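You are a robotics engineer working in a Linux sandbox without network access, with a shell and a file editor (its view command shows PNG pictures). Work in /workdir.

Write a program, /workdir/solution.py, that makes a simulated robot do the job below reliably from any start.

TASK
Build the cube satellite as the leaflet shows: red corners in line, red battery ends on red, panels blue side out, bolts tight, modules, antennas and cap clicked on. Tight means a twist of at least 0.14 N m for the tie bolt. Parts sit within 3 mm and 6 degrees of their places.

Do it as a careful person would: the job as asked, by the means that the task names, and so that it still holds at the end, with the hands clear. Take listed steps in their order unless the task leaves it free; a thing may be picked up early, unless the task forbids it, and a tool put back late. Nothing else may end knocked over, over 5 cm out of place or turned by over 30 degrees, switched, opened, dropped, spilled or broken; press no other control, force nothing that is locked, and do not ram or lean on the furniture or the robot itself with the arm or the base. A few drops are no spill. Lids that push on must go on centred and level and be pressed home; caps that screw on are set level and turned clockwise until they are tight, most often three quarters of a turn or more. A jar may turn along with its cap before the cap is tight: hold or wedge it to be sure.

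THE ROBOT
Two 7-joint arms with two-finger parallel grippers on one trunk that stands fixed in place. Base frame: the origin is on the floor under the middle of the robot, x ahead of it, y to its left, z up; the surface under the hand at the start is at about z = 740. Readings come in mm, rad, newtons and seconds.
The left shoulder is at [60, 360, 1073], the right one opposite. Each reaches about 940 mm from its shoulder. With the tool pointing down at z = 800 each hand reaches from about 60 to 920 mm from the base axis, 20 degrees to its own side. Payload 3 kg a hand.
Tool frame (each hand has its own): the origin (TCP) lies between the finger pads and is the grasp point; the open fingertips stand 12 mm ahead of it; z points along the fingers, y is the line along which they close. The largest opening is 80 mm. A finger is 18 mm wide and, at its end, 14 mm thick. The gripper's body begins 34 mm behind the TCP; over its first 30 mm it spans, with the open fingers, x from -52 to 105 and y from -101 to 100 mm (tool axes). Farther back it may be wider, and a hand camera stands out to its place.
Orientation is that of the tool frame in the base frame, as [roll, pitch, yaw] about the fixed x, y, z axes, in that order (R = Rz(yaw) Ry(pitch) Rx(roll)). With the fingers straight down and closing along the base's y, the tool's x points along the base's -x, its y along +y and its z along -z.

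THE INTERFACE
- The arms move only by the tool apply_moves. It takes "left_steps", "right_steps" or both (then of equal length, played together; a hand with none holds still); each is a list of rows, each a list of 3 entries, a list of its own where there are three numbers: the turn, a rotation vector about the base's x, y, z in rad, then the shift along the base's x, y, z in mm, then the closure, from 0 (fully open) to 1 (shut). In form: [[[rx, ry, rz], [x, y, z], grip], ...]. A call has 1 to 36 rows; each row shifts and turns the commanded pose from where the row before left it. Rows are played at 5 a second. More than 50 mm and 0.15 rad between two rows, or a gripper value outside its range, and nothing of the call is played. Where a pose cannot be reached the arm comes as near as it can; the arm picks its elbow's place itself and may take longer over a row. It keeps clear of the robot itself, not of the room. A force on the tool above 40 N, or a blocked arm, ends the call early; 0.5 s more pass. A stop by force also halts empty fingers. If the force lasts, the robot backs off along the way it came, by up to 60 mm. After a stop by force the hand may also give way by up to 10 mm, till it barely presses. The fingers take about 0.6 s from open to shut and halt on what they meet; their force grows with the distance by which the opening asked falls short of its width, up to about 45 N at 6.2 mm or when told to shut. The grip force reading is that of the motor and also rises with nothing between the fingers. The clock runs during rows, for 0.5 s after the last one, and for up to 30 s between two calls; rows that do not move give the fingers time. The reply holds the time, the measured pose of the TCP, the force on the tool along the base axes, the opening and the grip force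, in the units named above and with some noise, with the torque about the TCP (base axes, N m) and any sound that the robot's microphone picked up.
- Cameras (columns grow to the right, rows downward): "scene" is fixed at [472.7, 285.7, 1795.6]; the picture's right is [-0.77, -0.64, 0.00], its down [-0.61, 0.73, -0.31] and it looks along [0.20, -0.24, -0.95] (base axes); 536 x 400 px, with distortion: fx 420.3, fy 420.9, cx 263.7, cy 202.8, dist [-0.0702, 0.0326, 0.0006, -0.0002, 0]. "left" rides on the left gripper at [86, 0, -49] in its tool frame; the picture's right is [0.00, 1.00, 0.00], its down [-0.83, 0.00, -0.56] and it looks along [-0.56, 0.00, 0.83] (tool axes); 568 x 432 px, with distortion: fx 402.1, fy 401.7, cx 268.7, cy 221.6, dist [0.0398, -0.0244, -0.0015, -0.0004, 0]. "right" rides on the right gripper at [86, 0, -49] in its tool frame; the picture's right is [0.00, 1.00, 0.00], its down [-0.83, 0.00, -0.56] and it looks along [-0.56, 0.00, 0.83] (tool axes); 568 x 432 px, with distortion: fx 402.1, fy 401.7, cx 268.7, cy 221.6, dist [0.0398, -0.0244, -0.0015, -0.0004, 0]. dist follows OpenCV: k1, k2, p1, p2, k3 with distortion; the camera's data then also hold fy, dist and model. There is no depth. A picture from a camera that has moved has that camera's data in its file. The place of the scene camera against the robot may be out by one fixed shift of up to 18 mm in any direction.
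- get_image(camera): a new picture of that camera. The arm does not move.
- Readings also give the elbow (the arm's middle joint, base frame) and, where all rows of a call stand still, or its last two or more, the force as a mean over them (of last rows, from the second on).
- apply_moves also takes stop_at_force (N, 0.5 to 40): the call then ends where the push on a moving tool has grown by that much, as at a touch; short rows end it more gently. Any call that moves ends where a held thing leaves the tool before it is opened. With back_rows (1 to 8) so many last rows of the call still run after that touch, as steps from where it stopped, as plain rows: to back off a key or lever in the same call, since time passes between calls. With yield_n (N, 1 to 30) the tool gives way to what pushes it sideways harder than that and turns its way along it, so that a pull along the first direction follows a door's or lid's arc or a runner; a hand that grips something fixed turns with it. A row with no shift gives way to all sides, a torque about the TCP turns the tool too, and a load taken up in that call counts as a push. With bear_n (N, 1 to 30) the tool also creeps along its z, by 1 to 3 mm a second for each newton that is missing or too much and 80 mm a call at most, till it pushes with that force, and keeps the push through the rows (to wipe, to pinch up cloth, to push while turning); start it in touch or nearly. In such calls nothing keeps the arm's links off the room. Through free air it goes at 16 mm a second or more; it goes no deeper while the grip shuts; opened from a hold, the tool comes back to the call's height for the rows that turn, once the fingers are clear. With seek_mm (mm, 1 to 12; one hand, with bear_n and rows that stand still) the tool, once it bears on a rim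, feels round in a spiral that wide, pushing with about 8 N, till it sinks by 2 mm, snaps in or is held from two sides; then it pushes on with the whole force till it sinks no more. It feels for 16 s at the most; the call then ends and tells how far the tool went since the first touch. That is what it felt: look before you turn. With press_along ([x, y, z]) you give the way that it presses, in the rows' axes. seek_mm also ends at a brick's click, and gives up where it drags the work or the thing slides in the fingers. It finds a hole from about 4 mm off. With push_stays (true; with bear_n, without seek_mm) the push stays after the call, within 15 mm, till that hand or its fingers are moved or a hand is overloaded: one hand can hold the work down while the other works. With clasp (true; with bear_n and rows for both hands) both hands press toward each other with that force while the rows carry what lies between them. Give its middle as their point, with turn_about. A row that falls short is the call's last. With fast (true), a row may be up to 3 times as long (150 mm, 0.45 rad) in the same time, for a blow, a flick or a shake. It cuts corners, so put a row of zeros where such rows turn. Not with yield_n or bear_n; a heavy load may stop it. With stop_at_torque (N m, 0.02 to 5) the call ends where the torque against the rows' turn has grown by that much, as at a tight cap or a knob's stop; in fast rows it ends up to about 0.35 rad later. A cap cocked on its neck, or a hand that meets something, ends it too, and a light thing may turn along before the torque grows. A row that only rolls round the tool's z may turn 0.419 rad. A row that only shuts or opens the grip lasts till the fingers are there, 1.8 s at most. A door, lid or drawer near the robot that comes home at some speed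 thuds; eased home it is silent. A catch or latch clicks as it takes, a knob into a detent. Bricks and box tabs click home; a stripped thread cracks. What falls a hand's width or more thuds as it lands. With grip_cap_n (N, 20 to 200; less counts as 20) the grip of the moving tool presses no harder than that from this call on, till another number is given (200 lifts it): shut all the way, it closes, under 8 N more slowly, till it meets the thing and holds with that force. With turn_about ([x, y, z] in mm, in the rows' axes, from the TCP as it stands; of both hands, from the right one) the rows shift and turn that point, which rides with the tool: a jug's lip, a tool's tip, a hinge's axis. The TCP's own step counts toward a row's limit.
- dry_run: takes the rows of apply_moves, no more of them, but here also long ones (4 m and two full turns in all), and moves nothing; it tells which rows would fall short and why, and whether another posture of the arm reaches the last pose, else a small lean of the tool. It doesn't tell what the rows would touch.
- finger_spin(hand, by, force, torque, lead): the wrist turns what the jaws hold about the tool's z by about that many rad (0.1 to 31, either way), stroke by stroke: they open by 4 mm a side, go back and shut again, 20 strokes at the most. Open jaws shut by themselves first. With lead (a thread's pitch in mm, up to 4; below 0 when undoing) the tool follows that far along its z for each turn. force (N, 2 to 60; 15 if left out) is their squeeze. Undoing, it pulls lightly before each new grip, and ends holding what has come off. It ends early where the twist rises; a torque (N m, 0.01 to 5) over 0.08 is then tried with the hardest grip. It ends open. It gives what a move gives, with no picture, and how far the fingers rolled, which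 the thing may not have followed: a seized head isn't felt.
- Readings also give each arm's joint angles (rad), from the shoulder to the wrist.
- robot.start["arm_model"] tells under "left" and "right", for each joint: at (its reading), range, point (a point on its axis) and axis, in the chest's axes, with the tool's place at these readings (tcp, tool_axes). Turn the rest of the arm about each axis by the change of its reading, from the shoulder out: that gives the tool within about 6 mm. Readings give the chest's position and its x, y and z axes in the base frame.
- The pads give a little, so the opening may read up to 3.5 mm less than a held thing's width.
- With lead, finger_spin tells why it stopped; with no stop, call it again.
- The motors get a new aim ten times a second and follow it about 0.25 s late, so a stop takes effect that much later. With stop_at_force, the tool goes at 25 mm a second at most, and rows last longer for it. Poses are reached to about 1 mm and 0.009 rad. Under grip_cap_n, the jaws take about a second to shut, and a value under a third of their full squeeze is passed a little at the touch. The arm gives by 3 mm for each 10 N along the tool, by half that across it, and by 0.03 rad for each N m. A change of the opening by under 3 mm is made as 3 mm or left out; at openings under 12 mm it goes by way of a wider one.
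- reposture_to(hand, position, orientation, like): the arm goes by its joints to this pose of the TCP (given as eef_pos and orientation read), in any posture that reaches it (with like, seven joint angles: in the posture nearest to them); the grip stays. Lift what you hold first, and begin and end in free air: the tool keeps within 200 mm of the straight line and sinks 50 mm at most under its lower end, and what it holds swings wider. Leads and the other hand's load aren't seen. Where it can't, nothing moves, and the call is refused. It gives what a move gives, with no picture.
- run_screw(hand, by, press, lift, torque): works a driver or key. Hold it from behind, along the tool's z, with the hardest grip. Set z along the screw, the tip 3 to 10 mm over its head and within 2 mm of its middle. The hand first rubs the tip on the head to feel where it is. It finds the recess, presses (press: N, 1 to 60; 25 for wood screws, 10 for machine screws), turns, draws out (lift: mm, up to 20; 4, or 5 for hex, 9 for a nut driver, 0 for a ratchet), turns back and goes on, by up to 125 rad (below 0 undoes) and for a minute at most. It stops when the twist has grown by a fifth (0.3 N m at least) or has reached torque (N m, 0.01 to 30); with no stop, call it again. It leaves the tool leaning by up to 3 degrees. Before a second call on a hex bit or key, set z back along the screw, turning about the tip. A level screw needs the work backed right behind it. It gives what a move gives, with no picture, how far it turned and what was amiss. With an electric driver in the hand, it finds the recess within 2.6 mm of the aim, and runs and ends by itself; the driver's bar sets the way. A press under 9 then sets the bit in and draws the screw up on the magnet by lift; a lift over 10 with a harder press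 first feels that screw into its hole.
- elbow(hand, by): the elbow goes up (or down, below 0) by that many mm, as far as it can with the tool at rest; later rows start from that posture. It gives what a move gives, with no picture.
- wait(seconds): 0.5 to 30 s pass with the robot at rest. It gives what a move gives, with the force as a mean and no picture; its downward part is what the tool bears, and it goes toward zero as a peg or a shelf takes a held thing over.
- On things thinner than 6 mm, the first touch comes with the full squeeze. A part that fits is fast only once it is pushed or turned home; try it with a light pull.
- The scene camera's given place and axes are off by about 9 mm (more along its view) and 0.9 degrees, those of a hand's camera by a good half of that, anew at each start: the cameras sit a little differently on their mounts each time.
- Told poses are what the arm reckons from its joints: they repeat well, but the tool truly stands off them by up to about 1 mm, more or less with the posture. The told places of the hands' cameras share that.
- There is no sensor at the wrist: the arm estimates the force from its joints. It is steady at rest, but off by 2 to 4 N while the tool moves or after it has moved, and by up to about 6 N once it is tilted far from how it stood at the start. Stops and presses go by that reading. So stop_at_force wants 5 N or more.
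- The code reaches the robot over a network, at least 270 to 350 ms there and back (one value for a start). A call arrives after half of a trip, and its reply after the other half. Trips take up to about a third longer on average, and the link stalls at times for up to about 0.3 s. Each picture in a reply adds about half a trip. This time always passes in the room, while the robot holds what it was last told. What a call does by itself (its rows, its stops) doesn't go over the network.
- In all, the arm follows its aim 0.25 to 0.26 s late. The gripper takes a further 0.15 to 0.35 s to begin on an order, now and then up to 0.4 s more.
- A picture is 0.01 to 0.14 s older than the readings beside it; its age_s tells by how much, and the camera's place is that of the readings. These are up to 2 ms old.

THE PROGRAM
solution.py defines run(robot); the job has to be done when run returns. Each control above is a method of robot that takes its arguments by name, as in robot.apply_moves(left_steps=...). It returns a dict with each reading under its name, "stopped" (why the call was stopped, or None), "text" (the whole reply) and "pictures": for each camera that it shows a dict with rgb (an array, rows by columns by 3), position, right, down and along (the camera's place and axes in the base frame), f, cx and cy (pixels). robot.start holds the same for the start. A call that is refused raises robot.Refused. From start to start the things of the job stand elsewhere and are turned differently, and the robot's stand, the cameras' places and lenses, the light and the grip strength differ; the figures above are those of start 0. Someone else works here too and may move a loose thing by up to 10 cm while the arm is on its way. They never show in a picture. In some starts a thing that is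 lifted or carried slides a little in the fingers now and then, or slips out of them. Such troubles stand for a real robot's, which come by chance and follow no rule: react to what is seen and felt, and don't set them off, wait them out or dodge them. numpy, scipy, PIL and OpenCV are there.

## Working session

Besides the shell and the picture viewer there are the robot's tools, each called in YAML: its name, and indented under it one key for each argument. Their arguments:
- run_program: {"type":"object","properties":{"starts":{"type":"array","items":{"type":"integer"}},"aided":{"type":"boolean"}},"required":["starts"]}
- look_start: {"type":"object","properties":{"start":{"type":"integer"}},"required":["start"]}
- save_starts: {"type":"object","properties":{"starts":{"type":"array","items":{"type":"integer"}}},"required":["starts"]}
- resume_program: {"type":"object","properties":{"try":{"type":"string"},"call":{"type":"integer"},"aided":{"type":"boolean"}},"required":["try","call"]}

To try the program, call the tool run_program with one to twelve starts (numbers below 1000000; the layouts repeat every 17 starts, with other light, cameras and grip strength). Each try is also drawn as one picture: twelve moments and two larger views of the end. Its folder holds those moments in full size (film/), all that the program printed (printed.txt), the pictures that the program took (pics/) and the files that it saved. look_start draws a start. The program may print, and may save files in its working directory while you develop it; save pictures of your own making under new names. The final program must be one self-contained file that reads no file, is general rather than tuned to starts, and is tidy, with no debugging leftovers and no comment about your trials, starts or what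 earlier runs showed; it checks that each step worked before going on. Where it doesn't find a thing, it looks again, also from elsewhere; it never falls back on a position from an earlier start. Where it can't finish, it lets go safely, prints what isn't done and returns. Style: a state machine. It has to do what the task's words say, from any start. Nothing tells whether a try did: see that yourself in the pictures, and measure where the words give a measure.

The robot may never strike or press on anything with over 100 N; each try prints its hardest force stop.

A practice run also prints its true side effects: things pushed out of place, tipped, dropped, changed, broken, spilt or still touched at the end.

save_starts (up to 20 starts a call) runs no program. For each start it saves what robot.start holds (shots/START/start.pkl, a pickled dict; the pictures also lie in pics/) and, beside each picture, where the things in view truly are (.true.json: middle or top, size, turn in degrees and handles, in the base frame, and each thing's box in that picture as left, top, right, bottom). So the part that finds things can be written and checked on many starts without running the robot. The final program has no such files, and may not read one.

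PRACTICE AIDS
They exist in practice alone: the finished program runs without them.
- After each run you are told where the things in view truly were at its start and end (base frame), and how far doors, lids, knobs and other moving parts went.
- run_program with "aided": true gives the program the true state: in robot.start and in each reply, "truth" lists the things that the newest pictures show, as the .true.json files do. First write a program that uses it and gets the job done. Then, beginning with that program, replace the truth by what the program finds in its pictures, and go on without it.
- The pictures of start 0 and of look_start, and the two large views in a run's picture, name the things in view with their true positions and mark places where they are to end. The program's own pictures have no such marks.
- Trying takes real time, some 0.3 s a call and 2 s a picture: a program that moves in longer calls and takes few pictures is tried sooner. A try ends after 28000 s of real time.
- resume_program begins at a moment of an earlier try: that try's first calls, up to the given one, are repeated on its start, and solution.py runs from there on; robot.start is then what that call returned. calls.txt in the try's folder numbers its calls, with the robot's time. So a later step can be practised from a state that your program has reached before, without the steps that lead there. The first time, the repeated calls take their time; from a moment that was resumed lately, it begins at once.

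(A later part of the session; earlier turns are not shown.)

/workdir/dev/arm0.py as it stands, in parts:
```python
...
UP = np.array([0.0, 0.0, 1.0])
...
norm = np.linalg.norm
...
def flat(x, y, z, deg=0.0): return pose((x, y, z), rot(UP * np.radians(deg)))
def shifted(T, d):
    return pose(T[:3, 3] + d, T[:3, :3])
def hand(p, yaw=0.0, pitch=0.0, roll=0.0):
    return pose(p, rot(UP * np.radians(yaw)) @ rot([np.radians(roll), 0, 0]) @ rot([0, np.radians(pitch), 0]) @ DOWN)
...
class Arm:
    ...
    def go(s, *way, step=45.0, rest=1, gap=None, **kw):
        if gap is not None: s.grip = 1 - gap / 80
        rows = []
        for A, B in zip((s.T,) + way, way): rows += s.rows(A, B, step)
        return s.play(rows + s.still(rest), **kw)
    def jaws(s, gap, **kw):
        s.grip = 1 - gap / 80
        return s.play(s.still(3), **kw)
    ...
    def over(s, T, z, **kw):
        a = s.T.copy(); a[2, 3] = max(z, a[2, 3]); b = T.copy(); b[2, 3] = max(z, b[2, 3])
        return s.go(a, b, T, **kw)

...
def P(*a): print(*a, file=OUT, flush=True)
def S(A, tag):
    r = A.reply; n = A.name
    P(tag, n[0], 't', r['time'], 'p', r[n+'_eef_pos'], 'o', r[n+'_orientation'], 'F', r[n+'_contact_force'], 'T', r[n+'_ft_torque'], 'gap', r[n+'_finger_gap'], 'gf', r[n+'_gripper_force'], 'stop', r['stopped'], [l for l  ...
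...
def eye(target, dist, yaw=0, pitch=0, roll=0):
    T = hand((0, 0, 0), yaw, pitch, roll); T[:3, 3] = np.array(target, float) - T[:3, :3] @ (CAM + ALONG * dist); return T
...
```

View /workdir/tmp/m.png

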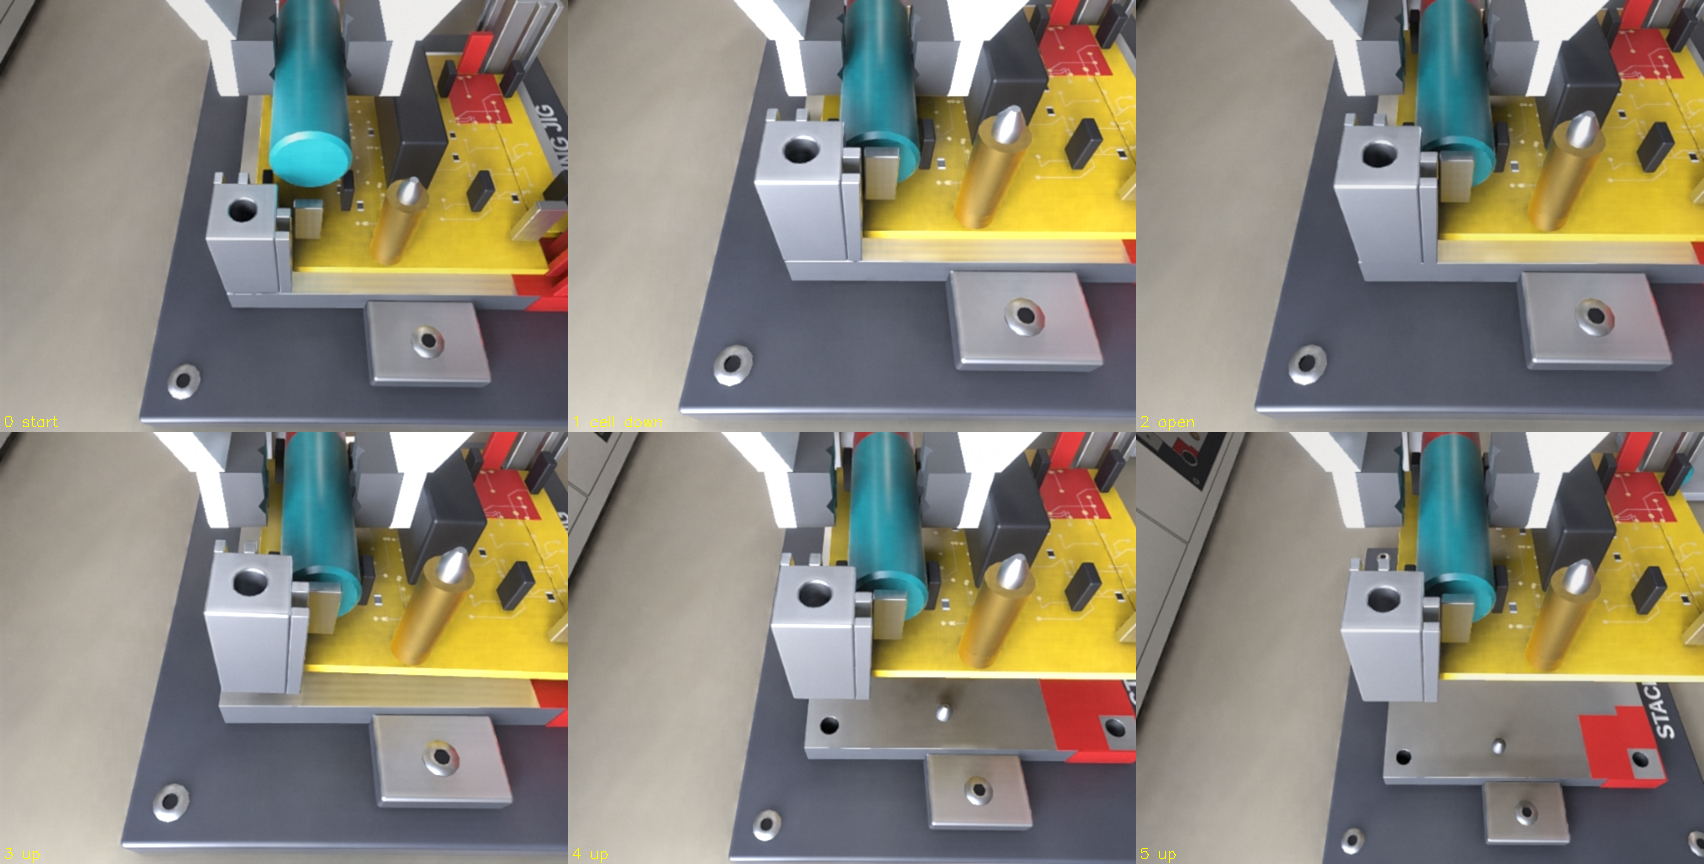

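```bash
cd /workdir; cat > dev/x4.py <<'E'
def things(r):
    t = r.get('truth') or []
    return t.get('things', []) if isinstance(t, dict) else t
def find(r, name):
    return next((t for t in things(r) if name in t['name']), None)
def run(robot):
    L = Arm(robot, 'left'); R = Arm(robot, 'right')
    ev = 0
    for A, name, spot in ((L, 'yellow', (650, 250, 750)), (R, 'purple', (620, -200, 750))):
        for trial in range(4):
            A.go(eye(spot, 260, 0, 15), gap=80)
            t = find(robot.get_image(camera=A.name), name)
            if t is None or t['tilt'] > 5: P('lost', t); break
            Y = flat(t['centre'][0], t['centre'][1], 740, t['yaw'] + 90)
            G = hand((0, 0, 20), -90) if A is L else hand((0, 0, 16), 0, -15)
            A.over(shifted(Y @ G, UP * 40), 870, gap=30 if A is L else 50)
            t2 = find(robot.get_image(camera=A.name), name)
            if t2 is None or norm(np.subtract(t2['centre'], t['centre'])) > 2: P('MOVED', t, t2); continue
            A.go(Y @ G, step=15, stop_at_force=8); A.jaws(0); S(A, 'shut')
            T0 = shifted(A.T, UP * 45)
            A.go(T0)
            last = None
            for i in range(14):
                r = A.go(shifted(T0, (-50, 0, 0)), shifted(T0, (0, 0, 30)), shifted(T0, (-50, 0, 0)), T0, step=25) if i else A.reply
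                tm = find(r, name)
                t = find(robot.get_image(camera=A.name), name)
                if t is None: P('gone'); S(A, 'gone'); break
                rel = np.r_[A.T[:3, :3].T @ (t['centre'] - A.p), t['yaw'], t['tilt']]
                if last is None or abs(rel - last).max() > 1.6 or r['stopped']:
                    P(name, trial, i, r['time'], rel, A.gap, r['stopped'], tm and tm['centre']); last = rel; ev += i > 0
                if A.gap < 3: break
            A.go(Y @ G, step=10, stop_at_force=8); A.jaws(50); A.go(shifted(A.T, UP * 80))
            if trial == 1: break
    print('events', ev)
E
cat dev/arm0.py dev/x4.py > solution.py
```

```text
(no output)
```

run_program:
  starts: [0,1,2,3,4,5]
  aided: true

```text
start 0: the program ran to its end; ended at 107 s after 58 calls; force stops 0; side effects: cs crystal on the floor; picture: runs/012_start0/film.png
truly, at the start (base frame, mm): yellow battery deck middle [623.0, 272.0, 757.0], turned -95.0 degrees; green computer deck middle [648.0, 419.0, 757.0], turned -77.0 degrees; blue radio deck middle [795.0, 279.0, 757.0], turned -98.0 degrees; top plate middle [797.0, 415.0, 751.0], turned -91.0 degrees; battery cell middle [609.0, -70.0, 755.0], turned -90.0 degrees; battery cell middle [651.0, -70.0, 755.0], turned -90.0 degrees; solar panel middle [820.0, -124.0, 785.0], turned -90.0 degrees; solar panel middle [820.0, -216.0, 785.0], turned -90.0 degrees; solar panel middle [868.0, -124.0, 785.0], turned -90.0 degrees; solar panel middle [870.0, -216.0, 785.0], turned -90.0 degrees; orange plug in module middle [688.0, -165.0, 750.0], turned -87.0 degrees; purple plug in module middle [618.0, -215.0, 750.0], turned -113.0 degrees; tie bolt middle [730.0, -50.0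, 800.0], turned -90.0 degrees; tie bolt middle [730.0, -94.0, 800.0], turned -90.0 degrees; tie bolt middle [730.0, -138.0, 800.0], turned -90.0 degrees; tie bolt middle [730.0, -182.0, 800.0], turned -90.0 degrees
truly, at the end (base frame, mm): yellow battery deck middle [601.0, 212.0, 757.0], turned -93.0 degrees; green computer deck middle [648.0, 419.0, 757.0], turned -77.0 degrees; blue radio deck middle [795.0, 279.0, 757.0], turned -98.0 degrees; top plate middle [797.0, 415.0, 751.0], turned -91.0 degrees; battery cell middle [609.0, -70.0, 755.0], turned -90.0 degrees; battery cell middle [651.0, -70.0, 755.0], turned -90.0 degrees; solar panel middle [820.0, -124.0, 785.0], turned -90.0 degrees; solar panel middle [820.0, -216.0, 785.0], turned -90.0 degrees; solar panel middle [868.0, -124.0, 785.0], turned -90.0 degrees; solar panel middle [870.0, -216.0, 785.0], turned -90.0 degrees; orange plug in module middle [688.0, -165.0, 750.0], turned -87.0 degrees; purple plug in module middle [461.0, -102.0, 10.0], turned -47.0 degrees; tie bolt middle [730.0, -50.0, 800.0], turned -90.0 degrees; tie bolt middle [730.0, -94.0, 800.0], turned -90.0 degrees; tie bolt middle [730.0, -138.0, 800.0], turned -90.0 degrees; tie bolt middle [730.0, -182.0, 800.0], turned -90.0 degrees
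events 1

start 1: the program ran to its end; ended at 220 s after 122 calls; force stops 0; side effects: none; picture: runs/012_start1/film.png
truly, at the start (base frame, mm): yellow battery deck middle [636.0, 279.0, 757.0], turned -73.0 degrees; green computer deck middle [681.0, 480.0, 757.0], turned -121.0 degrees; blue radio deck middle [779.0, 287.0, 757.0], turned -112.0 degrees; top plate middle [837.0, 447.0, 751.0], turned -87.0 degrees; battery cell middle [609.0, -70.0, 755.0], turned -90.0 degrees; battery cell middle [651.0, -70.0, 755.0], turned -90.0 degrees; solar panel middle [820.0, -124.0, 785.0], turned -90.0 degrees; solar panel middle [820.0, -216.0, 785.0], turned -90.0 degrees; solar panel middle [868.0, -124.0, 785.0], turned -90.0 degrees; solar panel middle [870.0, -216.0, 785.0], turned -90.0 degrees; orange plug in module middle [663.0, -137.0, 750.0], turned -62.0 degrees; purple plug in module middle [643.0, -191.0, 750.0], turned -75.0 degrees; tie bolt middle [730.0, -50.0, 800.0], turned -90.0 degrees; tie bolt middle [730.0, -94.0, 800.0], turned -90.0 degrees; tie bolt middle [730.0, -138.0, 800.0], turned -90.0 degrees; tie bolt middle [730.0, -182.0, 800.0], turned -90.0 degrees
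truly, at the end (base frame, mm): yellow battery deck middle [633.0, 277.0, 757.0], turned -69.0 degrees; blue radio deck middle [779.0, 287.0, 757.0], turned -112.0 degrees; battery cell middle [609.0, -70.0, 755.0], turned -90.0 degrees; battery cell middle [651.0, -70.0, 755.0], turned -90.0 degrees; solar panel middle [820.0, -124.0, 785.0], turned -90.0 degrees; solar panel middle [820.0, -216.0, 785.0], turned -90.0 degrees; solar panel middle [868.0, -124.0, 785.0], turned -90.0 degrees; solar panel middle [870.0, -216.0, 785.0], turned -90.0 degrees; orange plug in module middle [663.0, -137.0, 750.0], turned -62.0 degrees; purple plug in module middle [644.0, -191.0, 750.0], turned -75.0 degrees; tie bolt middle [730.0, -50.0, 800.0], turned -90.0 degrees; tie bolt middle [730.0, -138.0, 800.0], turned -90.0 degrees; tie bolt middle [730.0, -182.0, 800.0], turned -90.0 degrees; whip antenna middle [730.0, -245.0, 783.0], turned -90.0 degrees; whip antenna middle [730.0, -285.0, 783.0], turned -90.0 degrees; lens cap middle [660.0, -255.0, 748.0], turned -69.0 degrees
events 0

start 2: the program ran to its end; ended at 216 s after 124 calls; force stops 0; side effects: none; picture: runs/012_start2/film.png
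truly, at the start (base frame, mm): yellow battery deck middle [657.0, 238.0, 757.0], turned -68.0 degrees; green computer deck middle [641.0, 462.0, 757.0], turned -70.0 degrees; blue radio deck middle [835.0, 269.0, 757.0], turned -102.0 degrees; top plate middle [798.0, 426.0, 751.0], turned -73.0 degrees; battery cell middle [609.0, -70.0, 755.0], turned -90.0 degrees; battery cell middle [651.0, -70.0, 755.0], turned -90.0 degrees; solar panel middle [820.0, -124.0, 785.0], turned -90.0 degrees; solar panel middle [820.0, -216.0, 785.0], turned -90.0 degrees; solar panel middle [868.0, -124.0, 785.0], turned -90.0 degrees; solar panel middle [870.0, -216.0, 785.0], turned -90.0 degrees; orange plug in module middle [666.0, -190.0, 750.0], turned -108.0 degrees; purple plug in module middle [568.0, -153.0, 750.0], turned -85.0 degrees; tie bolt middle [730.0, -50.0, 800.0], turned -90.0 degrees; tie bolt middle [730.0, -94.0, 800.0], turned -90.0 degrees; tie bolt middle [730.0, -138.0, 800.0], turned -90.0 degrees; tie bolt middle [730.0, -182.0, 800.0], turned -90.0 degrees
truly, at the end (base frame, mm): yellow battery deck middle [606.0, 235.0, 757.0], turned -63.0 degrees; green computer deck middle [641.0, 462.0, 757.0], turned -70.0 degrees; blue radio deck middle [835.0, 269.0, 757.0], turned -102.0 degrees; top plate middle [798.0, 426.0, 751.0], turned -73.0 degrees; battery cell middle [609.0, -70.0, 755.0], turned -90.0 degrees; battery cell middle [651.0, -70.0, 755.0], turned -90.0 degrees; solar panel middle [820.0, -124.0, 785.0], turned -90.0 degrees; solar panel middle [820.0, -216.0, 785.0], turned -90.0 degrees; solar panel middle [868.0, -124.0, 785.0], turned -90.0 degrees; solar panel middle [870.0, -216.0, 785.0], turned -90.0 degrees; orange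 plug in module middle [666.0, -190.0, 750.0], turned -108.0 degrees; purple plug in module middle [568.0, -152.0, 750.0], turned -85.0 degrees; tie bolt middle [730.0, -50.0, 800.0], turned -90.0 degrees; tie bolt middle [730.0, -94.0, 800.0], turned -90.0 degrees; tie bolt middle [730.0, -138.0, 800.0], turned -90.0 degrees; tie bolt middle [730.0, -182.0, 800.0], turned -90.0 degrees
events 1

start 3: the program ran to its end; ended at 260 s after 148 calls; force stops 0; side effects: none; picture: runs/012_start3/film.png
truly, at the start (base frame, mm): yellow battery deck middle [619.0, 250.0, 757.0], turned -80.0 degrees; green computer deck middle [643.0, 448.0, 757.0], turned -103.0 degrees; blue radio deck middle [807.0, 290.0, 757.0], turned -111.0 degrees; top plate middle [801.0, 467.0, 751.0], turned -106.0 degrees; battery cell middle [609.0, -70.0, 755.0], turned -90.0 degrees; battery cell middle [651.0, -69.0, 755.0], turned -92.0 degrees; solar panel middle [820.0, -124.0, 785.0], turned -90.0 degrees; solar panel middle [820.0, -216.0, 785.0], turned -90.0 degrees; solar panel middle [868.0, -124.0, 785.0], turned -90.0 degrees; solar panel middle [870.0, -216.0, 785.0], turned -90.0 degrees; orange plug in module middle [654.0, -171.0, 750.0], turned -62.0 degrees; purple plug in module middle [598.0, -179.0, 750.0], turned -87.0 degrees; tie bolt middle [730.0, -50.0, 800.0], turned -90.0 degrees; tie bolt middle [730.0, -94.0, 800.0], turned -90.0 degrees; tie bolt middle [730.0, -138.0, 800.0], turned -90.0 degrees; tie bolt middle [730.0, -182.0, 800.0], turned -90.0 degrees
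truly, at the end (base frame, mm): yellow battery deck middle [619.0, 249.0, 757.0], turned -80.0 degrees; blue radio deck middle [807.0, 290.0, 757.0], turned -111.0 degrees; top plate middle [801.0, 467.0, 751.0], turned -106.0 degrees; battery cell middle [609.0, -70.0, 755.0], turned -90.0 degrees; battery cell middle [651.0, -69.0, 755.0], turned -92.0 degrees; solar panel middle [820.0, -124.0, 785.0], turned -90.0 degrees; solar panel middle [820.0, -216.0, 785.0], turned -90.0 degrees; solar panel middle [868.0, -124.0, 785.0], turned -90.0 degrees; solar panel middle [870.0, -216.0, 785.0], turned -90.0 degrees; orange plug in module middle [654.0, -171.0, 750.0], turned -62.0 degrees; purple plug in module middle [598.0, -179.0, 750.0], turned -88.0 degrees; tie bolt middle [730.0, -50.0, 800.0], turned -90.0 degrees; tie bolt middle [730.0, -94.0, 800.0], turned -90.0 degrees; tie bolt middle [730.0, -138.0, 800.0], turned -90.0 degrees; tie bolt middle [730.0, -182.0, 800.0], turned -90.0 degrees; whip antenna middle [730.0, -245.0, 783.0], turned -90.0 degrees
events 0

start 4: the program ran to its end; ended at 258 s after 139 calls; force stops 0; side effects: cs crystal on the floor; picture: runs/012_start4/film.png
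truly, at the start (base frame, mm): yellow battery deck middle [618.0, 199.0, 757.0], turned -93.0 degrees; green computer deck middle [642.0, 414.0, 757.0], turned -129.0 degrees; blue radio deck middle [822.0, 287.0, 757.0], turned -108.0 degrees; top plate middle [797.0, 463.0, 751.0], turned -102.0 degrees; battery cell middle [609.0, -70.0, 755.0], turned -90.0 degrees; battery cell middle [651.0, -70.0, 755.0], turned -90.0 degrees; solar panel middle [820.0, -124.0, 785.0], turned -90.0 degrees; solar panel middle [820.0, -216.0, 785.0], turned -90.0 degrees; solar panel middle [868.0, -124.0, 785.0], turned -90.0 degrees; solar panel middle [870.0, -216.0, 785.0], turned -90.0 degrees; orange plug in module middle [644.0, -181.0, 750.0], turned -102.0 degrees; purple plug in module middle [577.0, -258.0, 750.0], turned -77.0 degrees; tie bolt middle [730.0, -50.0, 800.0], turned -90.0 degrees; tie bolt middle [730.0, -94.0, 800.0], turned -90.0 degrees; tie bolt middle [730.0, -138.0, 800.0], turned -90.0 degrees; tie bolt middle [730.0, -182.0, 800.0], turned -90.0 degrees
truly, at the end (base frame, mm): yellow battery deck middle [656.0, 284.0, 757.0], turned -95.0 degrees; green computer deck middle [642.0, 414.0, 757.0], turned -129.0 degrees; blue radio deck middle [822.0, 287.0, 757.0], turned -108.0 degrees; top plate middle [797.0, 463.0, 751.0], turned -102.0 degrees; battery cell middle [609.0, -70.0, 755.0], turned -90.0 degrees; battery cell middle [651.0, -70.0, 755.0], turned -90.0 degrees; solar panel middle [820.0, -124.0, 785.0], turned -90.0 degrees; solar panel middle [820.0, -216.0, 785.0], turned -90.0 degrees; solar panel middle [868.0, -124.0, 785.0], turned -90.0 degrees; solar panel middle [870.0, -216.0, 785.0], turned -90.0 degrees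; orange plug in module middle [644.0, -181.0, 750.0], turned -102.0 degrees; purple plug in module middle [513.0, -257.0, 8.0], turned -124.0 degrees; tie bolt middle [730.0, -50.0, 800.0], turned -90.0 degrees; tie bolt middle [730.0, -94.0, 800.0], turned -90.0 degrees; tie bolt middle [730.0, -138.0, 800.0], turned -90.0 degrees; tie bolt middle [730.0, -182.0, 800.0], turned -90.0 degrees
events 3

start 5: the program ran to its end; ended at 212 s after 115 calls; force stops 0; side effects: none; picture: runs/012_start5/film.png
truly, at the start (base frame, mm): yellow battery deck middle [623.0, 253.0, 757.0], turned -91.0 degrees; green computer deck middle [632.0, 434.0, 757.0], turned -118.0 degrees; blue radio deck middle [750.0, 274.0, 757.0], turned -92.0 degrees; top plate middle [792.0, 446.0, 751.0], turned -89.0 degrees; battery cell middle [609.0, -70.0, 755.0], turned -90.0 degrees; battery cell middle [651.0, -70.0, 755.0], turned -90.0 degrees; solar panel middle [820.0, -124.0, 785.0], turned -90.0 degrees; solar panel middle [820.0, -216.0, 785.0], turned -90.0 degrees; solar panel middle [868.0, -124.0, 785.0], turned -90.0 degrees; solar panel middle [870.0, -216.0, 785.0], turned -90.0 degrees; orange plug in module middle [685.0, -216.0, 750.0], turned -101.0 degrees; purple plug in module middle [656.0, -147.0, 750.0], turned -118.0 degrees; tie bolt middle [730.0, -50.0, 800.0], turned -90.0 degrees; tie bolt middle [730.0, -94.0, 800.0], turned -90.0 degrees; tie bolt middle [730.0, -138.0, 800.0], turned -90.0 degrees; tie bolt middle [730.0, -182.0, 800.0], turned -90.0 degrees
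truly, at the end (base frame, mm): yellow battery deck middle [611.0, 165.0, 757.0], turned -89.0 degrees; green computer deck middle [632.0, 434.0, 757.0], turned -118.0 degrees; blue radio deck middle [750.0, 274.0, 757.0], turned -92.0 degrees; top plate middle [792.0, 446.0, 751.0], turned -89.0 degrees; battery cell middle [609.0, -70.0, 755.0], turned -90.0 degrees; battery cell middle [651.0, -70.0, 755.0], turned -90.0 degrees; solar panel middle [820.0, -124.0, 785.0], turned -90.0 degrees; solar panel middle [820.0, -216.0, 785.0], turned -90.0 degrees; solar panel middle [868.0, -124.0, 785.0], turned -90.0 degrees; solar panel middle [870.0, -216.0, 785.0], turned -90.0 degrees; orange plug in module middle [685.0, -216.0, 750.0], turned -101.0 degrees; purple plug in module middle [655.0, -146.0, 750.0], turned -117.0 degrees; tie bolt middle [730.0, -50.0, 800.0], turned -90.0 degrees; tie bolt middle [730.0, -94.0, 800.0], turned -90.0 degrees; tie bolt middle [730.0, -138.0, 800.0], turned -90.0 degrees; tie bolt middle [730.0, -182.0, 800.0], turned -90.0 degrees
events 0
```

```bash
cd /workdir; for d in runs/01[2-7]_*; do echo $d; grep -v '^shut' $d/out.txt | cut -c1-220; done
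```

```text
runs/012_start0
MOVED {'name': 'yellow battery deck', 'centre': [623.0, 272.0, 757.0], 'size': [100.0, 100.0, 33.0], 'yaw': -95.0, 'tilt': 0, 'foot_top_z': [740.0, 773.0]} {'name': 'yellow battery deck', 'centre': [601.0, 213.0, 757.0],
yellow 1 0 23.8 [ -0.39  -0.08   4.3  -93.     0.  ] 11.6 None [601.0, 213.0, 802.0]
purple 0 0 90.3 [   0.53    0.19    5.76 -113.      0.  ] 29.2 None [619.0, -215.0, 795.0]
purple 0 2 96.7 [327.3   66.22 544.82 -23.   139.  ] 0.0 stopped in row 8 (right hand): the held thing left the tool; the commanded pose is now the measured one [537.0, -138.0, 753.0]
lost {'name': 'purple plug in module', 'centre': [461.0, -102.0, 10.0], 'size': [30.0, 16.0, 21.0], 'yaw': -47.0, 'tilt': 180, 'foot_top_z': [0.0, 21.0]}
runs/012_start1
yellow 0 0 12.8 [ -1.05   0.1    3.9  -73.     0.  ] 11.8 None [636.0, 278.0, 801.0]
yellow 1 0 81.7 [  0.34  -2.    47.49 -69.     0.  ] 0.0 stopped in row 2 (left hand): the held thing left the tool; the commanded pose is now the measured one [634.0, 277.0, 757.0]
purple 0 0 99.9 [  1.11   0.32   5.29 -75.     0.  ] 29.2 None [643.0, -191.0, 796.0]
purple 1 0 165.4 [  1.65   0.3    4.84 -75.     0.  ] 29.6 None [644.0, -191.0, 796.0]
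runs/012_start2
yellow 0 0 12.5 [  0.26   0.42   3.3  -68.     0.  ] 11.8 None [657.0, 238.0, 801.0]
yellow 1 0 78.9 [ -0.32   0.51   3.6  -68.     0.  ] 11.8 None [658.0, 239.0, 801.0]
yellow 1 1 80.7 [  6.79 -27.88  65.26 -63.     0.  ] 0.0 stopped in row 4 (left hand): the held thing left the tool; the commanded pose is now the measured one [606.0, 235.0, 757.0]
purple 0 0 99.3 [  1.62   0.42   4.64 -86.     1.  ] 29.5 None [568.0, -152.0, 796.0]
purple 1 0 163.3 [  1.75   0.92   5.33 -85.     0.  ] 29.5 None [568.0, -152.0, 795.0]
runs/012_start3
yellow 0 0 12.9 [ -0.36  -0.17   2.8  -80.     0.  ] 11.8 None [619.0, 250.0, 802.0]
yellow 1 0 79.7 [  0.13  -0.09   3.4  -80.     0.  ] 11.8 None [619.0, 249.0, 801.0]
purple 0 0 143.1 [  1.98   0.21   5.89 -87.     0.  ] 29.7 None [598.0, -179.0, 795.0]
purple 1 0 207.3 [  2.28   0.34   5.08 -87.     0.  ] 29.7 None [598.0, -179.0, 795.0]
runs/012_start4
yellow 0 0 14.0 [ -0.05   0.7    3.2  -93.     0.  ] 11.6 None [619.0, 199.0, 802.0]
MOVED {'name': 'yellow battery deck', 'centre': [618.0, 199.0, 757.0], 'size': [100.0, 100.0, 33.0], 'yaw': -93.0, 'tilt': 0, 'foot_top_z': [740.0, 773.0]} {'name': 'yellow battery deck', 'centre': [655.0, 287.0, 757.0],
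yellow 2 0 94.0 [ -0.43   0.66   3.9  -97.     0.  ] 11.6 None [655.0, 287.0, 801.0]
yellow 2 3 104.8 [  0.28   0.05   9.7  -97.     0.  ] 11.6 None [655.0, 288.0, 796.0]
yellow 2 8 123.3 [ -0.03   0.09  15.9  -97.     0.  ] 11.3 None [655.0, 287.0, 790.0]
yellow 3 0 164.0 [ -3.42   0.08  47.99 -95.     0.  ] 0.0 stopped in row 2 (left hand): the held thing left the tool; the commanded pose is now the measured one [655.0, 284.0, 757.0]
purple 0 0 182.3 [  1.23  -0.09   4.85 -77.     0.  ] 29.6 None [577.0, -258.0, 796.0]
purple 1 0 248.3 [  0.87  -0.29   4.84 -77.     0.  ] 29.6 None [577.0, -258.0, 796.0]
purple 1 1 250.5 [175.23 -13.87 782.68 -97.    73.  ] 0.0 stopped in row 5 (right hand): the held thing left the tool; the commanded pose is now the measured one [588.0, -269.0, 139.0]
runs/012_start5
MOVED {'name': 'yellow battery deck', 'centre': [623.0, 253.0, 757.0], 'size': [100.0, 100.0, 33.0], 'yaw': -91.0, 'tilt': 0, 'foot_top_z': [740.0, 773.0]} {'name': 'yellow battery deck', 'centre': [612.0, 165.0, 757.0],
yellow 1 0 23.4 [  0.11  -0.09   3.4  -89.     0.  ] 11.8 None [612.0, 165.0, 801.0]
purple 0 0 89.7 [   1.46    0.52    5.2  -118.      1.  ] 29.6 None [656.0, -147.0, 796.0]
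purple 1 0 157.0 [   1.6     0.04    4.65 -117.      0.  ] 29.6 None [654.0, -146.0, 796.0]
```

```bash
cd /workdir; cat > dev/x4.py <<'E'
def things(r):
    t = r.get('truth') or []
    return t.get('things', []) if isinstance(t, dict) else t
def find(r, name):
    return next((t for t in things(r) if name in t['name']), None)
def run(robot):
    A = Arm(robot, 'left')
    name = 'yellow'; ev = []
    A.go(eye((650, 250, 750), 300, 0, 15), gap=30)
    t = find(robot.get_image(camera=A.name), name)
    home = flat(*t['centre'][:2], 740, t['yaw'] + 90)
    G = hand((0, 0, 18), -90)
    for trial in range(24):
        t = find(A.reply, name) or t
        if t['tilt'] > 5: P('lost', t); break
        Y = flat(t['centre'][0], t['centre'][1], 740, t['yaw'] + 90)
        A.over(shifted(Y @ G, UP * 35), 800 if trial else 870, gap=30)
        t2 = find(A.reply, name)
        if norm(np.subtract(t2['centre'], t['centre'])) > 2: P('MOVED', trial, A.reply['time'], t['centre'], t2['centre']); ev.append('m%d' % trial); continue
        A.go(Y @ G, step=15); A.jaws(0); t0 = A.reply['time']
        rel = lambda t: np.r_[A.T[:3, :3].T @ (t['centre'] - A.p), t['tilt']]
        last = rel(find(A.reply, name))
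        for i, way in enumerate(([shifted(A.T, UP * 60)], [shifted(home @ G, (30, -100, 60)), shifted(home @ G, (0, 0, 60))], [shifted(home @ G, UP * 10)], [home @ G])):
            r = A.go(*way, step=25)
            t = find(r, name)
            if abs(rel(t) - last).max() > 1.7 or r['stopped']:
                P(trial, i, 't %.1f since %.1f' % (r['time'], r['time'] - t0), rel(t) - last, A.gap, A.p, t['centre'], t['tilt'], (r['stopped'] or '')[:50]); last = rel(t)
                ev.append(('X%d' if A.gap < 3 else 's%d') % trial)
            if A.gap < 3: A.go(shifted(A.T, UP * 10)); break
        A.jaws(30)
    print('events', *ev)
E
cat dev/arm0.py dev/x4.py > solution.py
```

```text
(no output)
```

run_program:
  starts: [0,1,2,3,4,5,6,7]
  aided: true

```text
start 0: the program ran to its end; ended at 346 s after 191 calls; force stops 0; side effects: none; picture: runs/013_start0/film.png
truly, at the start (base frame, mm): yellow battery deck middle [623.0, 272.0, 757.0], turned -95.0 degrees; green computer deck middle [648.0, 419.0, 757.0], turned -77.0 degrees; blue radio deck middle [795.0, 279.0, 757.0], turned -98.0 degrees; top plate middle [797.0, 415.0, 751.0], turned -91.0 degrees; battery cell middle [609.0, -70.0, 755.0], turned -90.0 degrees; battery cell middle [651.0, -70.0, 755.0], turned -90.0 degrees; solar panel middle [820.0, -124.0, 785.0], turned -90.0 degrees; solar panel middle [820.0, -216.0, 785.0], turned -90.0 degrees; solar panel middle [868.0, -124.0, 785.0], turned -90.0 degrees; solar panel middle [870.0, -216.0, 785.0], turned -90.0 degrees; orange plug in module middle [688.0, -165.0, 750.0], turned -87.0 degrees; purple plug in module middle [618.0, -215.0, 750.0], turned -113.0 degrees; tie bolt middle [730.0, -50.0,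 800.0], turned -90.0 degrees; tie bolt middle [730.0, -94.0, 800.0], turned -90.0 degrees; tie bolt middle [730.0, -138.0, 800.0], turned -90.0 degrees; tie bolt middle [730.0, -182.0, 800.0], turned -90.0 degrees
truly, at the end (base frame, mm): yellow battery deck middle [623.0, 271.0, 757.0], turned -95.0 degrees; green computer deck middle [648.0, 419.0, 757.0], turned -77.0 degrees; blue radio deck middle [795.0, 279.0, 757.0], turned -98.0 degrees; top plate middle [797.0, 415.0, 751.0], turned -91.0 degrees; battery cell middle [609.0, -70.0, 755.0], turned -90.0 degrees; battery cell middle [651.0, -70.0, 755.0], turned -90.0 degrees; solar panel middle [820.0, -124.0, 785.0], turned -90.0 degrees; solar panel middle [820.0, -216.0, 785.0], turned -90.0 degrees; solar panel middle [868.0, -124.0, 785.0], turned -90.0 degrees; solar panel middle [870.0, -216.0, 785.0], turned -90.0 degrees; orange plug in module middle [688.0, -165.0, 750.0], turned -87.0 degrees; purple plug in module middle [618.0, -215.0, 750.0], turned -113.0 degrees; tie bolt middle [730.0, -50.0, 800.0], turned -90.0 degrees; tie bolt middle [730.0, -94.0, 800.0], turned -90.0 degrees; tie bolt middle [730.0, -138.0, 800.0], turned -90.0 degrees; tie bolt middle [730.0, -182.0, 800.0], turned -90.0 degrees
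events X6 X20

start 1: the program ran to its end; ended at 342 s after 190 calls; force stops 0; side effects: none; picture: runs/013_start1/film.png
truly, at the start (base frame, mm): yellow battery deck middle [636.0, 279.0, 757.0], turned -73.0 degrees; green computer deck middle [681.0, 480.0, 757.0], turned -121.0 degrees; blue radio deck middle [779.0, 287.0, 757.0], turned -112.0 degrees; top plate middle [837.0, 447.0, 751.0], turned -87.0 degrees; battery cell middle [609.0, -70.0, 755.0], turned -90.0 degrees; battery cell middle [651.0, -70.0, 755.0], turned -90.0 degrees; solar panel middle [820.0, -124.0, 785.0], turned -90.0 degrees; solar panel middle [820.0, -216.0, 785.0], turned -90.0 degrees; solar panel middle [868.0, -124.0, 785.0], turned -90.0 degrees; solar panel middle [870.0, -216.0, 785.0], turned -90.0 degrees; orange plug in module middle [663.0, -137.0, 750.0], turned -62.0 degrees; purple plug in module middle [643.0, -191.0, 750.0], turned -75.0 degrees; tie bolt middle [730.0, -50.0, 800.0], turned -90.0 degrees; tie bolt middle [730.0, -94.0, 800.0], turned -90.0 degrees; tie bolt middle [730.0, -138.0, 800.0], turned -90.0 degrees; tie bolt middle [730.0, -182.0, 800.0], turned -90.0 degrees
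truly, at the end (base frame, mm): yellow battery deck middle [635.0, 279.0, 757.0], turned -73.0 degrees; green computer deck middle [681.0, 480.0, 757.0], turned -121.0 degrees; blue radio deck middle [779.0, 287.0, 757.0], turned -112.0 degrees; top plate middle [837.0, 447.0, 751.0], turned -87.0 degrees; battery cell middle [609.0, -70.0, 755.0], turned -90.0 degrees; battery cell middle [651.0, -70.0, 755.0], turned -90.0 degrees; solar panel middle [820.0, -124.0, 785.0], turned -90.0 degrees; solar panel middle [820.0, -216.0, 785.0], turned -90.0 degrees; solar panel middle [868.0, -124.0, 785.0], turned -90.0 degrees; solar panel middle [870.0, -216.0, 785.0], turned -90.0 degrees; orange plug in module middle [663.0, -137.0, 750.0], turned -62.0 degrees; purple plug in module middle [643.0, -191.0, 750.0], turned -75.0 degrees; tie bolt middle [730.0, -50.0, 800.0], turned -90.0 degrees; tie bolt middle [730.0, -94.0, 800.0], turned -90.0 degrees; tie bolt middle [730.0, -138.0, 800.0], turned -90.0 degrees; tie bolt middle [730.0, -182.0, 800.0], turned -90.0 degrees
events X0 X4

start 2: the program ran to its end; ended at 331 s after 190 calls; force stops 0; side effects: none; picture: runs/013_start2/film.png
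truly, at the start (base frame, mm): yellow battery deck middle [657.0, 238.0, 757.0], turned -68.0 degrees; green computer deck middle [641.0, 462.0, 757.0], turned -70.0 degrees; blue radio deck middle [835.0, 269.0, 757.0], turned -102.0 degrees; top plate middle [798.0, 426.0, 751.0], turned -73.0 degrees; battery cell middle [609.0, -70.0, 755.0], turned -90.0 degrees; battery cell middle [651.0, -70.0, 755.0], turned -90.0 degrees; solar panel middle [820.0, -124.0, 785.0], turned -90.0 degrees; solar panel middle [820.0, -216.0, 785.0], turned -90.0 degrees; solar panel middle [868.0, -124.0, 785.0], turned -90.0 degrees; solar panel middle [870.0, -216.0, 785.0], turned -90.0 degrees; orange plug in module middle [666.0, -190.0, 750.0], turned -108.0 degrees; purple plug in module middle [568.0, -153.0, 750.0], turned -85.0 degrees; tie bolt middle [730.0, -50.0, 800.0], turned -90.0 degrees; tie bolt middle [730.0, -94.0, 800.0], turned -90.0 degrees; tie bolt middle [730.0, -138.0, 800.0], turned -90.0 degrees; tie bolt middle [730.0, -182.0, 800.0], turned -90.0 degrees
truly, at the end (base frame, mm): yellow battery deck middle [656.0, 239.0, 757.0], turned -68.0 degrees; green computer deck middle [641.0, 462.0, 757.0], turned -70.0 degrees; blue radio deck middle [835.0, 269.0, 757.0], turned -102.0 degrees; top plate middle [798.0, 426.0, 751.0], turned -73.0 degrees; battery cell middle [609.0, -70.0, 755.0], turned -90.0 degrees; battery cell middle [651.0, -70.0, 755.0], turned -90.0 degrees; solar panel middle [820.0, -124.0, 785.0], turned -90.0 degrees; solar panel middle [820.0, -216.0, 785.0], turned -90.0 degrees; solar panel middle [868.0, -124.0, 785.0], turned -90.0 degrees; solar panel middle [870.0, -216.0, 785.0], turned -90.0 degrees; orange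 plug in module middle [666.0, -190.0, 750.0], turned -108.0 degrees; purple plug in module middle [568.0, -153.0, 750.0], turned -85.0 degrees; tie bolt middle [730.0, -50.0, 800.0], turned -90.0 degrees; tie bolt middle [730.0, -94.0, 800.0], turned -90.0 degrees; tie bolt middle [730.0, -138.0, 800.0], turned -90.0 degrees; tie bolt middle [730.0, -182.0, 800.0], turned -90.0 degrees
events X7 X14

start 3: the program ran to its end; ended at 342 s after 194 calls; force stops 1, the hardest at 40 N; side effects: none; picture: runs/013_start3/film.png
truly, at the start (base frame, mm): yellow battery deck middle [619.0, 250.0, 757.0], turned -80.0 degrees; green computer deck middle [643.0, 448.0, 757.0], turned -103.0 degrees; blue radio deck middle [807.0, 290.0, 757.0], turned -111.0 degrees; top plate middle [801.0, 467.0, 751.0], turned -106.0 degrees; battery cell middle [609.0, -70.0, 755.0], turned -90.0 degrees; battery cell middle [651.0, -69.0, 755.0], turned -92.0 degrees; solar panel middle [820.0, -124.0, 785.0], turned -90.0 degrees; solar panel middle [820.0, -216.0, 785.0], turned -90.0 degrees; solar panel middle [868.0, -124.0, 785.0], turned -90.0 degrees; solar panel middle [870.0, -216.0, 785.0], turned -90.0 degrees; orange plug in module middle [654.0, -171.0, 750.0], turned -62.0 degrees; purple plug in module middle [598.0, -179.0, 750.0], turned -87.0 degrees; tie bolt middle [730.0, -50.0, 800.0], turned -90.0 degrees; tie bolt middle [730.0, -94.0, 800.0], turned -90.0 degrees; tie bolt middle [730.0, -138.0, 800.0], turned -90.0 degrees; tie bolt middle [730.0, -182.0, 800.0], turned -90.0 degrees
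truly, at the end (base frame, mm): yellow battery deck middle [618.0, 250.0, 757.0], turned -80.0 degrees; green computer deck middle [643.0, 448.0, 757.0], turned -103.0 degrees; blue radio deck middle [807.0, 290.0, 757.0], turned -111.0 degrees; top plate middle [801.0, 467.0, 751.0], turned -106.0 degrees; battery cell middle [609.0, -70.0, 755.0], turned -90.0 degrees; battery cell middle [651.0, -69.0, 755.0], turned -92.0 degrees; solar panel middle [820.0, -124.0, 785.0], turned -90.0 degrees; solar panel middle [820.0, -216.0, 785.0], turned -90.0 degrees; solar panel middle [868.0, -124.0, 785.0], turned -90.0 degrees; solar panel middle [870.0, -216.0, 785.0], turned -90.0 degrees; orange plug in module middle [654.0, -171.0, 750.0], turned -62.0 degrees; purple plug in module middle [598.0, -179.0, 750.0], turned -87.0 degrees; tie bolt middle [730.0, -50.0, 800.0], turned -90.0 degrees; tie bolt middle [730.0, -94.0, 800.0], turned -90.0 degrees; tie bolt middle [730.0, -138.0, 800.0], turned -90.0 degrees; tie bolt middle [730.0, -182.0, 800.0], turned -90.0 degrees
events s15

start 4: the program ran to its end; ended at 335 s after 187 calls; force stops 0; side effects: none; picture: runs/013_start4/film.png
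truly, at the start (base frame, mm): yellow battery deck middle [618.0, 199.0, 757.0], turned -93.0 degrees; green computer deck middle [642.0, 414.0, 757.0], turned -129.0 degrees; blue radio deck middle [822.0, 287.0, 757.0], turned -108.0 degrees; top plate middle [797.0, 463.0, 751.0], turned -102.0 degrees; battery cell middle [609.0, -70.0, 755.0], turned -90.0 degrees; battery cell middle [651.0, -70.0, 755.0], turned -90.0 degrees; solar panel middle [820.0, -124.0, 785.0], turned -90.0 degrees; solar panel middle [820.0, -216.0, 785.0], turned -90.0 degrees; solar panel middle [868.0, -124.0, 785.0], turned -90.0 degrees; solar panel middle [870.0, -216.0, 785.0], turned -90.0 degrees; orange plug in module middle [644.0, -181.0, 750.0], turned -102.0 degrees; purple plug in module middle [577.0, -258.0, 750.0], turned -77.0 degrees; tie bolt middle [730.0, -50.0, 800.0], turned -90.0 degrees; tie bolt middle [730.0, -94.0, 800.0], turned -90.0 degrees; tie bolt middle [730.0, -138.0, 800.0], turned -90.0 degrees; tie bolt middle [730.0, -182.0, 800.0], turned -90.0 degrees
truly, at the end (base frame, mm): yellow battery deck middle [619.0, 199.0, 757.0], turned -93.0 degrees; green computer deck middle [642.0, 414.0, 757.0], turned -129.0 degrees; blue radio deck middle [822.0, 287.0, 757.0], turned -108.0 degrees; top plate middle [797.0, 463.0, 751.0], turned -102.0 degrees; battery cell middle [609.0, -70.0, 755.0], turned -90.0 degrees; battery cell middle [651.0, -70.0, 755.0], turned -90.0 degrees; solar panel middle [820.0, -124.0, 785.0], turned -90.0 degrees; solar panel middle [820.0, -216.0, 785.0], turned -90.0 degrees; solar panel middle [868.0, -124.0, 785.0], turned -90.0 degrees; solar panel middle [870.0, -216.0, 785.0], turned -90.0 degrees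; orange plug in module middle [644.0, -181.0, 750.0], turned -102.0 degrees; purple plug in module middle [577.0, -258.0, 750.0], turned -77.0 degrees; tie bolt middle [730.0, -50.0, 800.0], turned -90.0 degrees; tie bolt middle [730.0, -94.0, 800.0], turned -90.0 degrees; tie bolt middle [730.0, -138.0, 800.0], turned -90.0 degrees; tie bolt middle [730.0, -182.0, 800.0], turned -90.0 degrees
events X6 X7 X9 X22

start 5: the program ran to its end; ended at 355 s after 194 calls; force stops 0; side effects: none; picture: runs/013_start5/film.png
truly, at the start (base frame, mm): yellow battery deck middle [623.0, 253.0, 757.0], turned -91.0 degrees; green computer deck middle [632.0, 434.0, 757.0], turned -118.0 degrees; blue radio deck middle [750.0, 274.0, 757.0], turned -92.0 degrees; top plate middle [792.0, 446.0, 751.0], turned -89.0 degrees; battery cell middle [609.0, -70.0, 755.0], turned -90.0 degrees; battery cell middle [651.0, -70.0, 755.0], turned -90.0 degrees; solar panel middle [820.0, -124.0, 785.0], turned -90.0 degrees; solar panel middle [820.0, -216.0, 785.0], turned -90.0 degrees; solar panel middle [868.0, -124.0, 785.0], turned -90.0 degrees; solar panel middle [870.0, -216.0, 785.0], turned -90.0 degrees; orange plug in module middle [685.0, -216.0, 750.0], turned -101.0 degrees; purple plug in module middle [656.0, -147.0, 750.0], turned -118.0 degrees; tie bolt middle [730.0, -50.0, 800.0], turned -90.0 degrees; tie bolt middle [730.0, -94.0, 800.0], turned -90.0 degrees; tie bolt middle [730.0, -138.0, 800.0], turned -90.0 degrees; tie bolt middle [730.0, -182.0, 800.0], turned -90.0 degrees
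truly, at the end (base frame, mm): yellow battery deck middle [622.0, 254.0, 757.0], turned -91.0 degrees; green computer deck middle [632.0, 434.0, 757.0], turned -118.0 degrees; blue radio deck middle [750.0, 274.0, 757.0], turned -92.0 degrees; top plate middle [792.0, 446.0, 751.0], turned -89.0 degrees; battery cell middle [609.0, -70.0, 755.0], turned -90.0 degrees; battery cell middle [651.0, -70.0, 755.0], turned -90.0 degrees; solar panel middle [820.0, -124.0, 785.0], turned -90.0 degrees; solar panel middle [820.0, -216.0, 785.0], turned -90.0 degrees; solar panel middle [868.0, -124.0, 785.0], turned -90.0 degrees; solar panel middle [870.0, -216.0, 785.0], turned -90.0 degrees; orange plug in module middle [685.0, -216.0, 750.0], turned -101.0 degrees; purple plug in module middle [656.0, -147.0, 750.0], turned -118.0 degrees; tie bolt middle [730.0, -50.0, 800.0], turned -90.0 degrees; tie bolt middle [730.0, -94.0, 800.0], turned -90.0 degrees; tie bolt middle [730.0, -138.0, 800.0], turned -90.0 degrees; tie bolt middle [730.0, -182.0, 800.0], turned -90.0 degrees
events

start 6: the program ran to its end; ended at 351 s after 194 calls; force stops 0; side effects: none; picture: runs/013_start6/film.png
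truly, at the start (base frame, mm): yellow battery deck middle [648.0, 261.0, 757.0], turned -115.0 degrees; green computer deck middle [645.0, 460.0, 757.0], turned -102.0 degrees; blue radio deck middle [804.0, 275.0, 757.0], turned -105.0 degrees; top plate middle [802.0, 457.0, 751.0], turned -112.0 degrees; battery cell middle [609.0, -70.0, 755.0], turned -90.0 degrees; battery cell middle [651.0, -70.0, 755.0], turned -90.0 degrees; solar panel middle [820.0, -124.0, 785.0], turned -90.0 degrees; solar panel middle [820.0, -216.0, 785.0], turned -90.0 degrees; solar panel middle [868.0, -124.0, 785.0], turned -90.0 degrees; solar panel middle [870.0, -216.0, 785.0], turned -90.0 degrees; orange plug in module middle [618.0, -161.0, 750.0], turned -110.0 degrees; purple plug in module middle [668.0, -262.0, 750.0], turned -78.0 degrees; tie bolt middle [730.0, -50.0, 800.0], turned -90.0 degrees; tie bolt middle [730.0, -94.0, 800.0], turned -90.0 degrees; tie bolt middle [730.0, -138.0, 800.0], turned -90.0 degrees; tie bolt middle [730.0, -182.0, 800.0], turned -90.0 degrees
truly, at the end (base frame, mm): yellow battery deck middle [648.0, 261.0, 757.0], turned -115.0 degrees; green computer deck middle [645.0, 460.0, 757.0], turned -102.0 degrees; blue radio deck middle [804.0, 275.0, 757.0], turned -105.0 degrees; top plate middle [802.0, 457.0, 751.0], turned -112.0 degrees; battery cell middle [609.0, -70.0, 755.0], turned -90.0 degrees; battery cell middle [651.0, -70.0, 755.0], turned -90.0 degrees; solar panel middle [820.0, -124.0, 785.0], turned -90.0 degrees; solar panel middle [820.0, -216.0, 785.0], turned -90.0 degrees; solar panel middle [868.0, -124.0, 785.0], turned -90.0 degrees; solar panel middle [870.0, -216.0, 785.0], turned -90.0 degrees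; orange plug in module middle [618.0, -161.0, 750.0], turned -110.0 degrees; purple plug in module middle [668.0, -262.0, 750.0], turned -78.0 degrees; tie bolt middle [730.0, -50.0, 800.0], turned -90.0 degrees; tie bolt middle [730.0, -94.0, 800.0], turned -90.0 degrees; tie bolt middle [730.0, -138.0, 800.0], turned -90.0 degrees; tie bolt middle [730.0, -182.0, 800.0], turned -90.0 degrees
events

start 7: the program ran to its end; ended at 357 s after 194 calls; force stops 0; side effects: none; picture: runs/013_start7/film.png
truly, at the start (base frame, mm): yellow battery deck middle [660.0, 298.0, 757.0], turned -66.0 degrees; green computer deck middle [673.0, 433.0, 757.0], turned -91.0 degrees; blue radio deck middle [871.0, 262.0, 757.0], turned -83.0 degrees; top plate middle [852.0, 421.0, 751.0], turned -113.0 degrees; battery cell middle [609.0, -70.0, 755.0], turned -90.0 degrees; battery cell middle [652.0, -66.0, 755.0], turned -90.0 degrees; solar panel middle [820.0, -124.0, 785.0], turned -90.0 degrees; solar panel middle [820.0, -216.0, 785.0], turned -90.0 degrees; solar panel middle [868.0, -124.0, 785.0], turned -90.0 degrees; solar panel middle [870.0, -216.0, 785.0], turned -90.0 degrees; orange plug in module middle [644.0, -183.0, 750.0], turned -90.0 degrees; purple plug in module middle [600.0, -231.0, 750.0], turned -111.0 degrees; tie bolt middle [730.0, -50.0, 800.0], turned -90.0 degrees; tie bolt middle [730.0, -94.0, 800.0], turned -90.0 degrees; tie bolt middle [730.0, -138.0, 800.0], turned -90.0 degrees; tie bolt middle [730.0, -182.0, 800.0], turned -90.0 degrees
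truly, at the end (base frame, mm): yellow battery deck middle [659.0, 298.0, 757.0], turned -66.0 degrees; green computer deck middle [673.0, 433.0, 757.0], turned -91.0 degrees; blue radio deck middle [871.0, 262.0, 757.0], turned -83.0 degrees; top plate middle [852.0, 421.0, 751.0], turned -113.0 degrees; battery cell middle [609.0, -70.0, 755.0], turned -90.0 degrees; battery cell middle [652.0, -66.0, 755.0], turned -90.0 degrees; solar panel middle [820.0, -124.0, 785.0], turned -90.0 degrees; solar panel middle [820.0, -216.0, 785.0], turned -90.0 degrees; solar panel middle [868.0, -124.0, 785.0], turned -90.0 degrees; solar panel middle [870.0, -216.0, 785.0], turned -90.0 degrees; orange plug in module middle [644.0, -183.0, 750.0], turned -90.0 degrees; purple plug in module middle [600.0, -231.0, 750.0], turned -111.0 degrees; tie bolt middle [730.0, -50.0, 800.0], turned -90.0 degrees; tie bolt middle [730.0, -94.0, 800.0], turned -90.0 degrees; tie bolt middle [730.0, -138.0, 800.0], turned -90.0 degrees; tie bolt middle [730.0, -182.0, 800.0], turned -90.0 degrees
events
```

```bash
cd /workdir; for d in runs/013_*; do echo $d; grep -v '^shut' $d/out.txt | cut -c1-220; done
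```

```text
runs/013_start0
6 1 t 100.3 since 2.9 [ 34.21 -12.97  61.17   0.  ] 0.0 [640.8 215.2 818.2] [630.0, 250.0, 757.0] 0 stopped in row 3 (left hand): the held thing left 
20 0 t 298.8 since 1.6 [-2.89 -2.09 60.2   0.  ] 0.0 [623.1 271.8 818.1] [621.0, 269.0, 757.0] 0 stopped in row 4 (left hand): the held thing left 
runs/013_start1
0 0 t 11.1 since 1.7 [ 1.4  -5.04 60.12  0.  ] 0.0 [636.3 279.1 818.3] [631.0, 279.0, 757.0] 0 stopped in row 4 (left hand): the held thing left 
4 0 t 64.7 since 1.6 [ 1.8   0.91 59.49  0.  ] 0.0 [636.5 279.9 818.6] [637.0, 281.0, 757.0] 0 stopped in row 4 (left hand): the held thing left 
runs/013_start2
7 0 t 108.8 since 1.5 [-0.21 -3.48 59.    0.  ] 0.0 [655.7 236.9 818. ] [653.0, 236.0, 757.0] 0 stopped in row 4 (left hand): the held thing left 
14 0 t 201.8 since 1.4 [ 1.43 -3.84 59.52  0.  ] 0.0 [656.7 238.6 817.3] [652.0, 239.0, 757.0] 0 stopped in row 4 (left hand): the held thing left 
runs/013_start3
15 3 t 226.9 since 7.3 [0.46 0.28 0.1  0.  ] 11.8 [618.1 249.8 758.9] [618.0, 251.0, 757.0] 0 stopped in row 2 (left hand): the force on the too
runs/013_start4
6 0 t 98.7 since 1.5 [ 0.15  2.02 59.99  0.  ] 0.0 [617.2 199.2 818.4] [619.0, 199.0, 757.0] 0 stopped in row 4 (left hand): the held thing left 
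7 0 t 108.2 since 1.3 [-0.79  1.71 60.8   0.  ] 0.0 [618.7 199.1 818.5] [620.0, 199.0, 757.0] 0 stopped in row 4 (left hand): the held thing left 
9 1 t 134.1 since 3.2 [29.29 -4.12 59.68  0.  ] 0.0 [642.8 117.8 817.6] [640.0, 148.0, 757.0] 0 stopped in row 5 (left hand): the held thing left 
22 0 t 317.1 since 1.5 [-0.03 -2.31 59.9   0.  ] 0.0 [617.9 198.6 816.7] [616.0, 199.0, 757.0] 0 stopped in row 4 (left hand): the held thing left 
runs/013_start5
runs/013_start6
runs/013_start7
```

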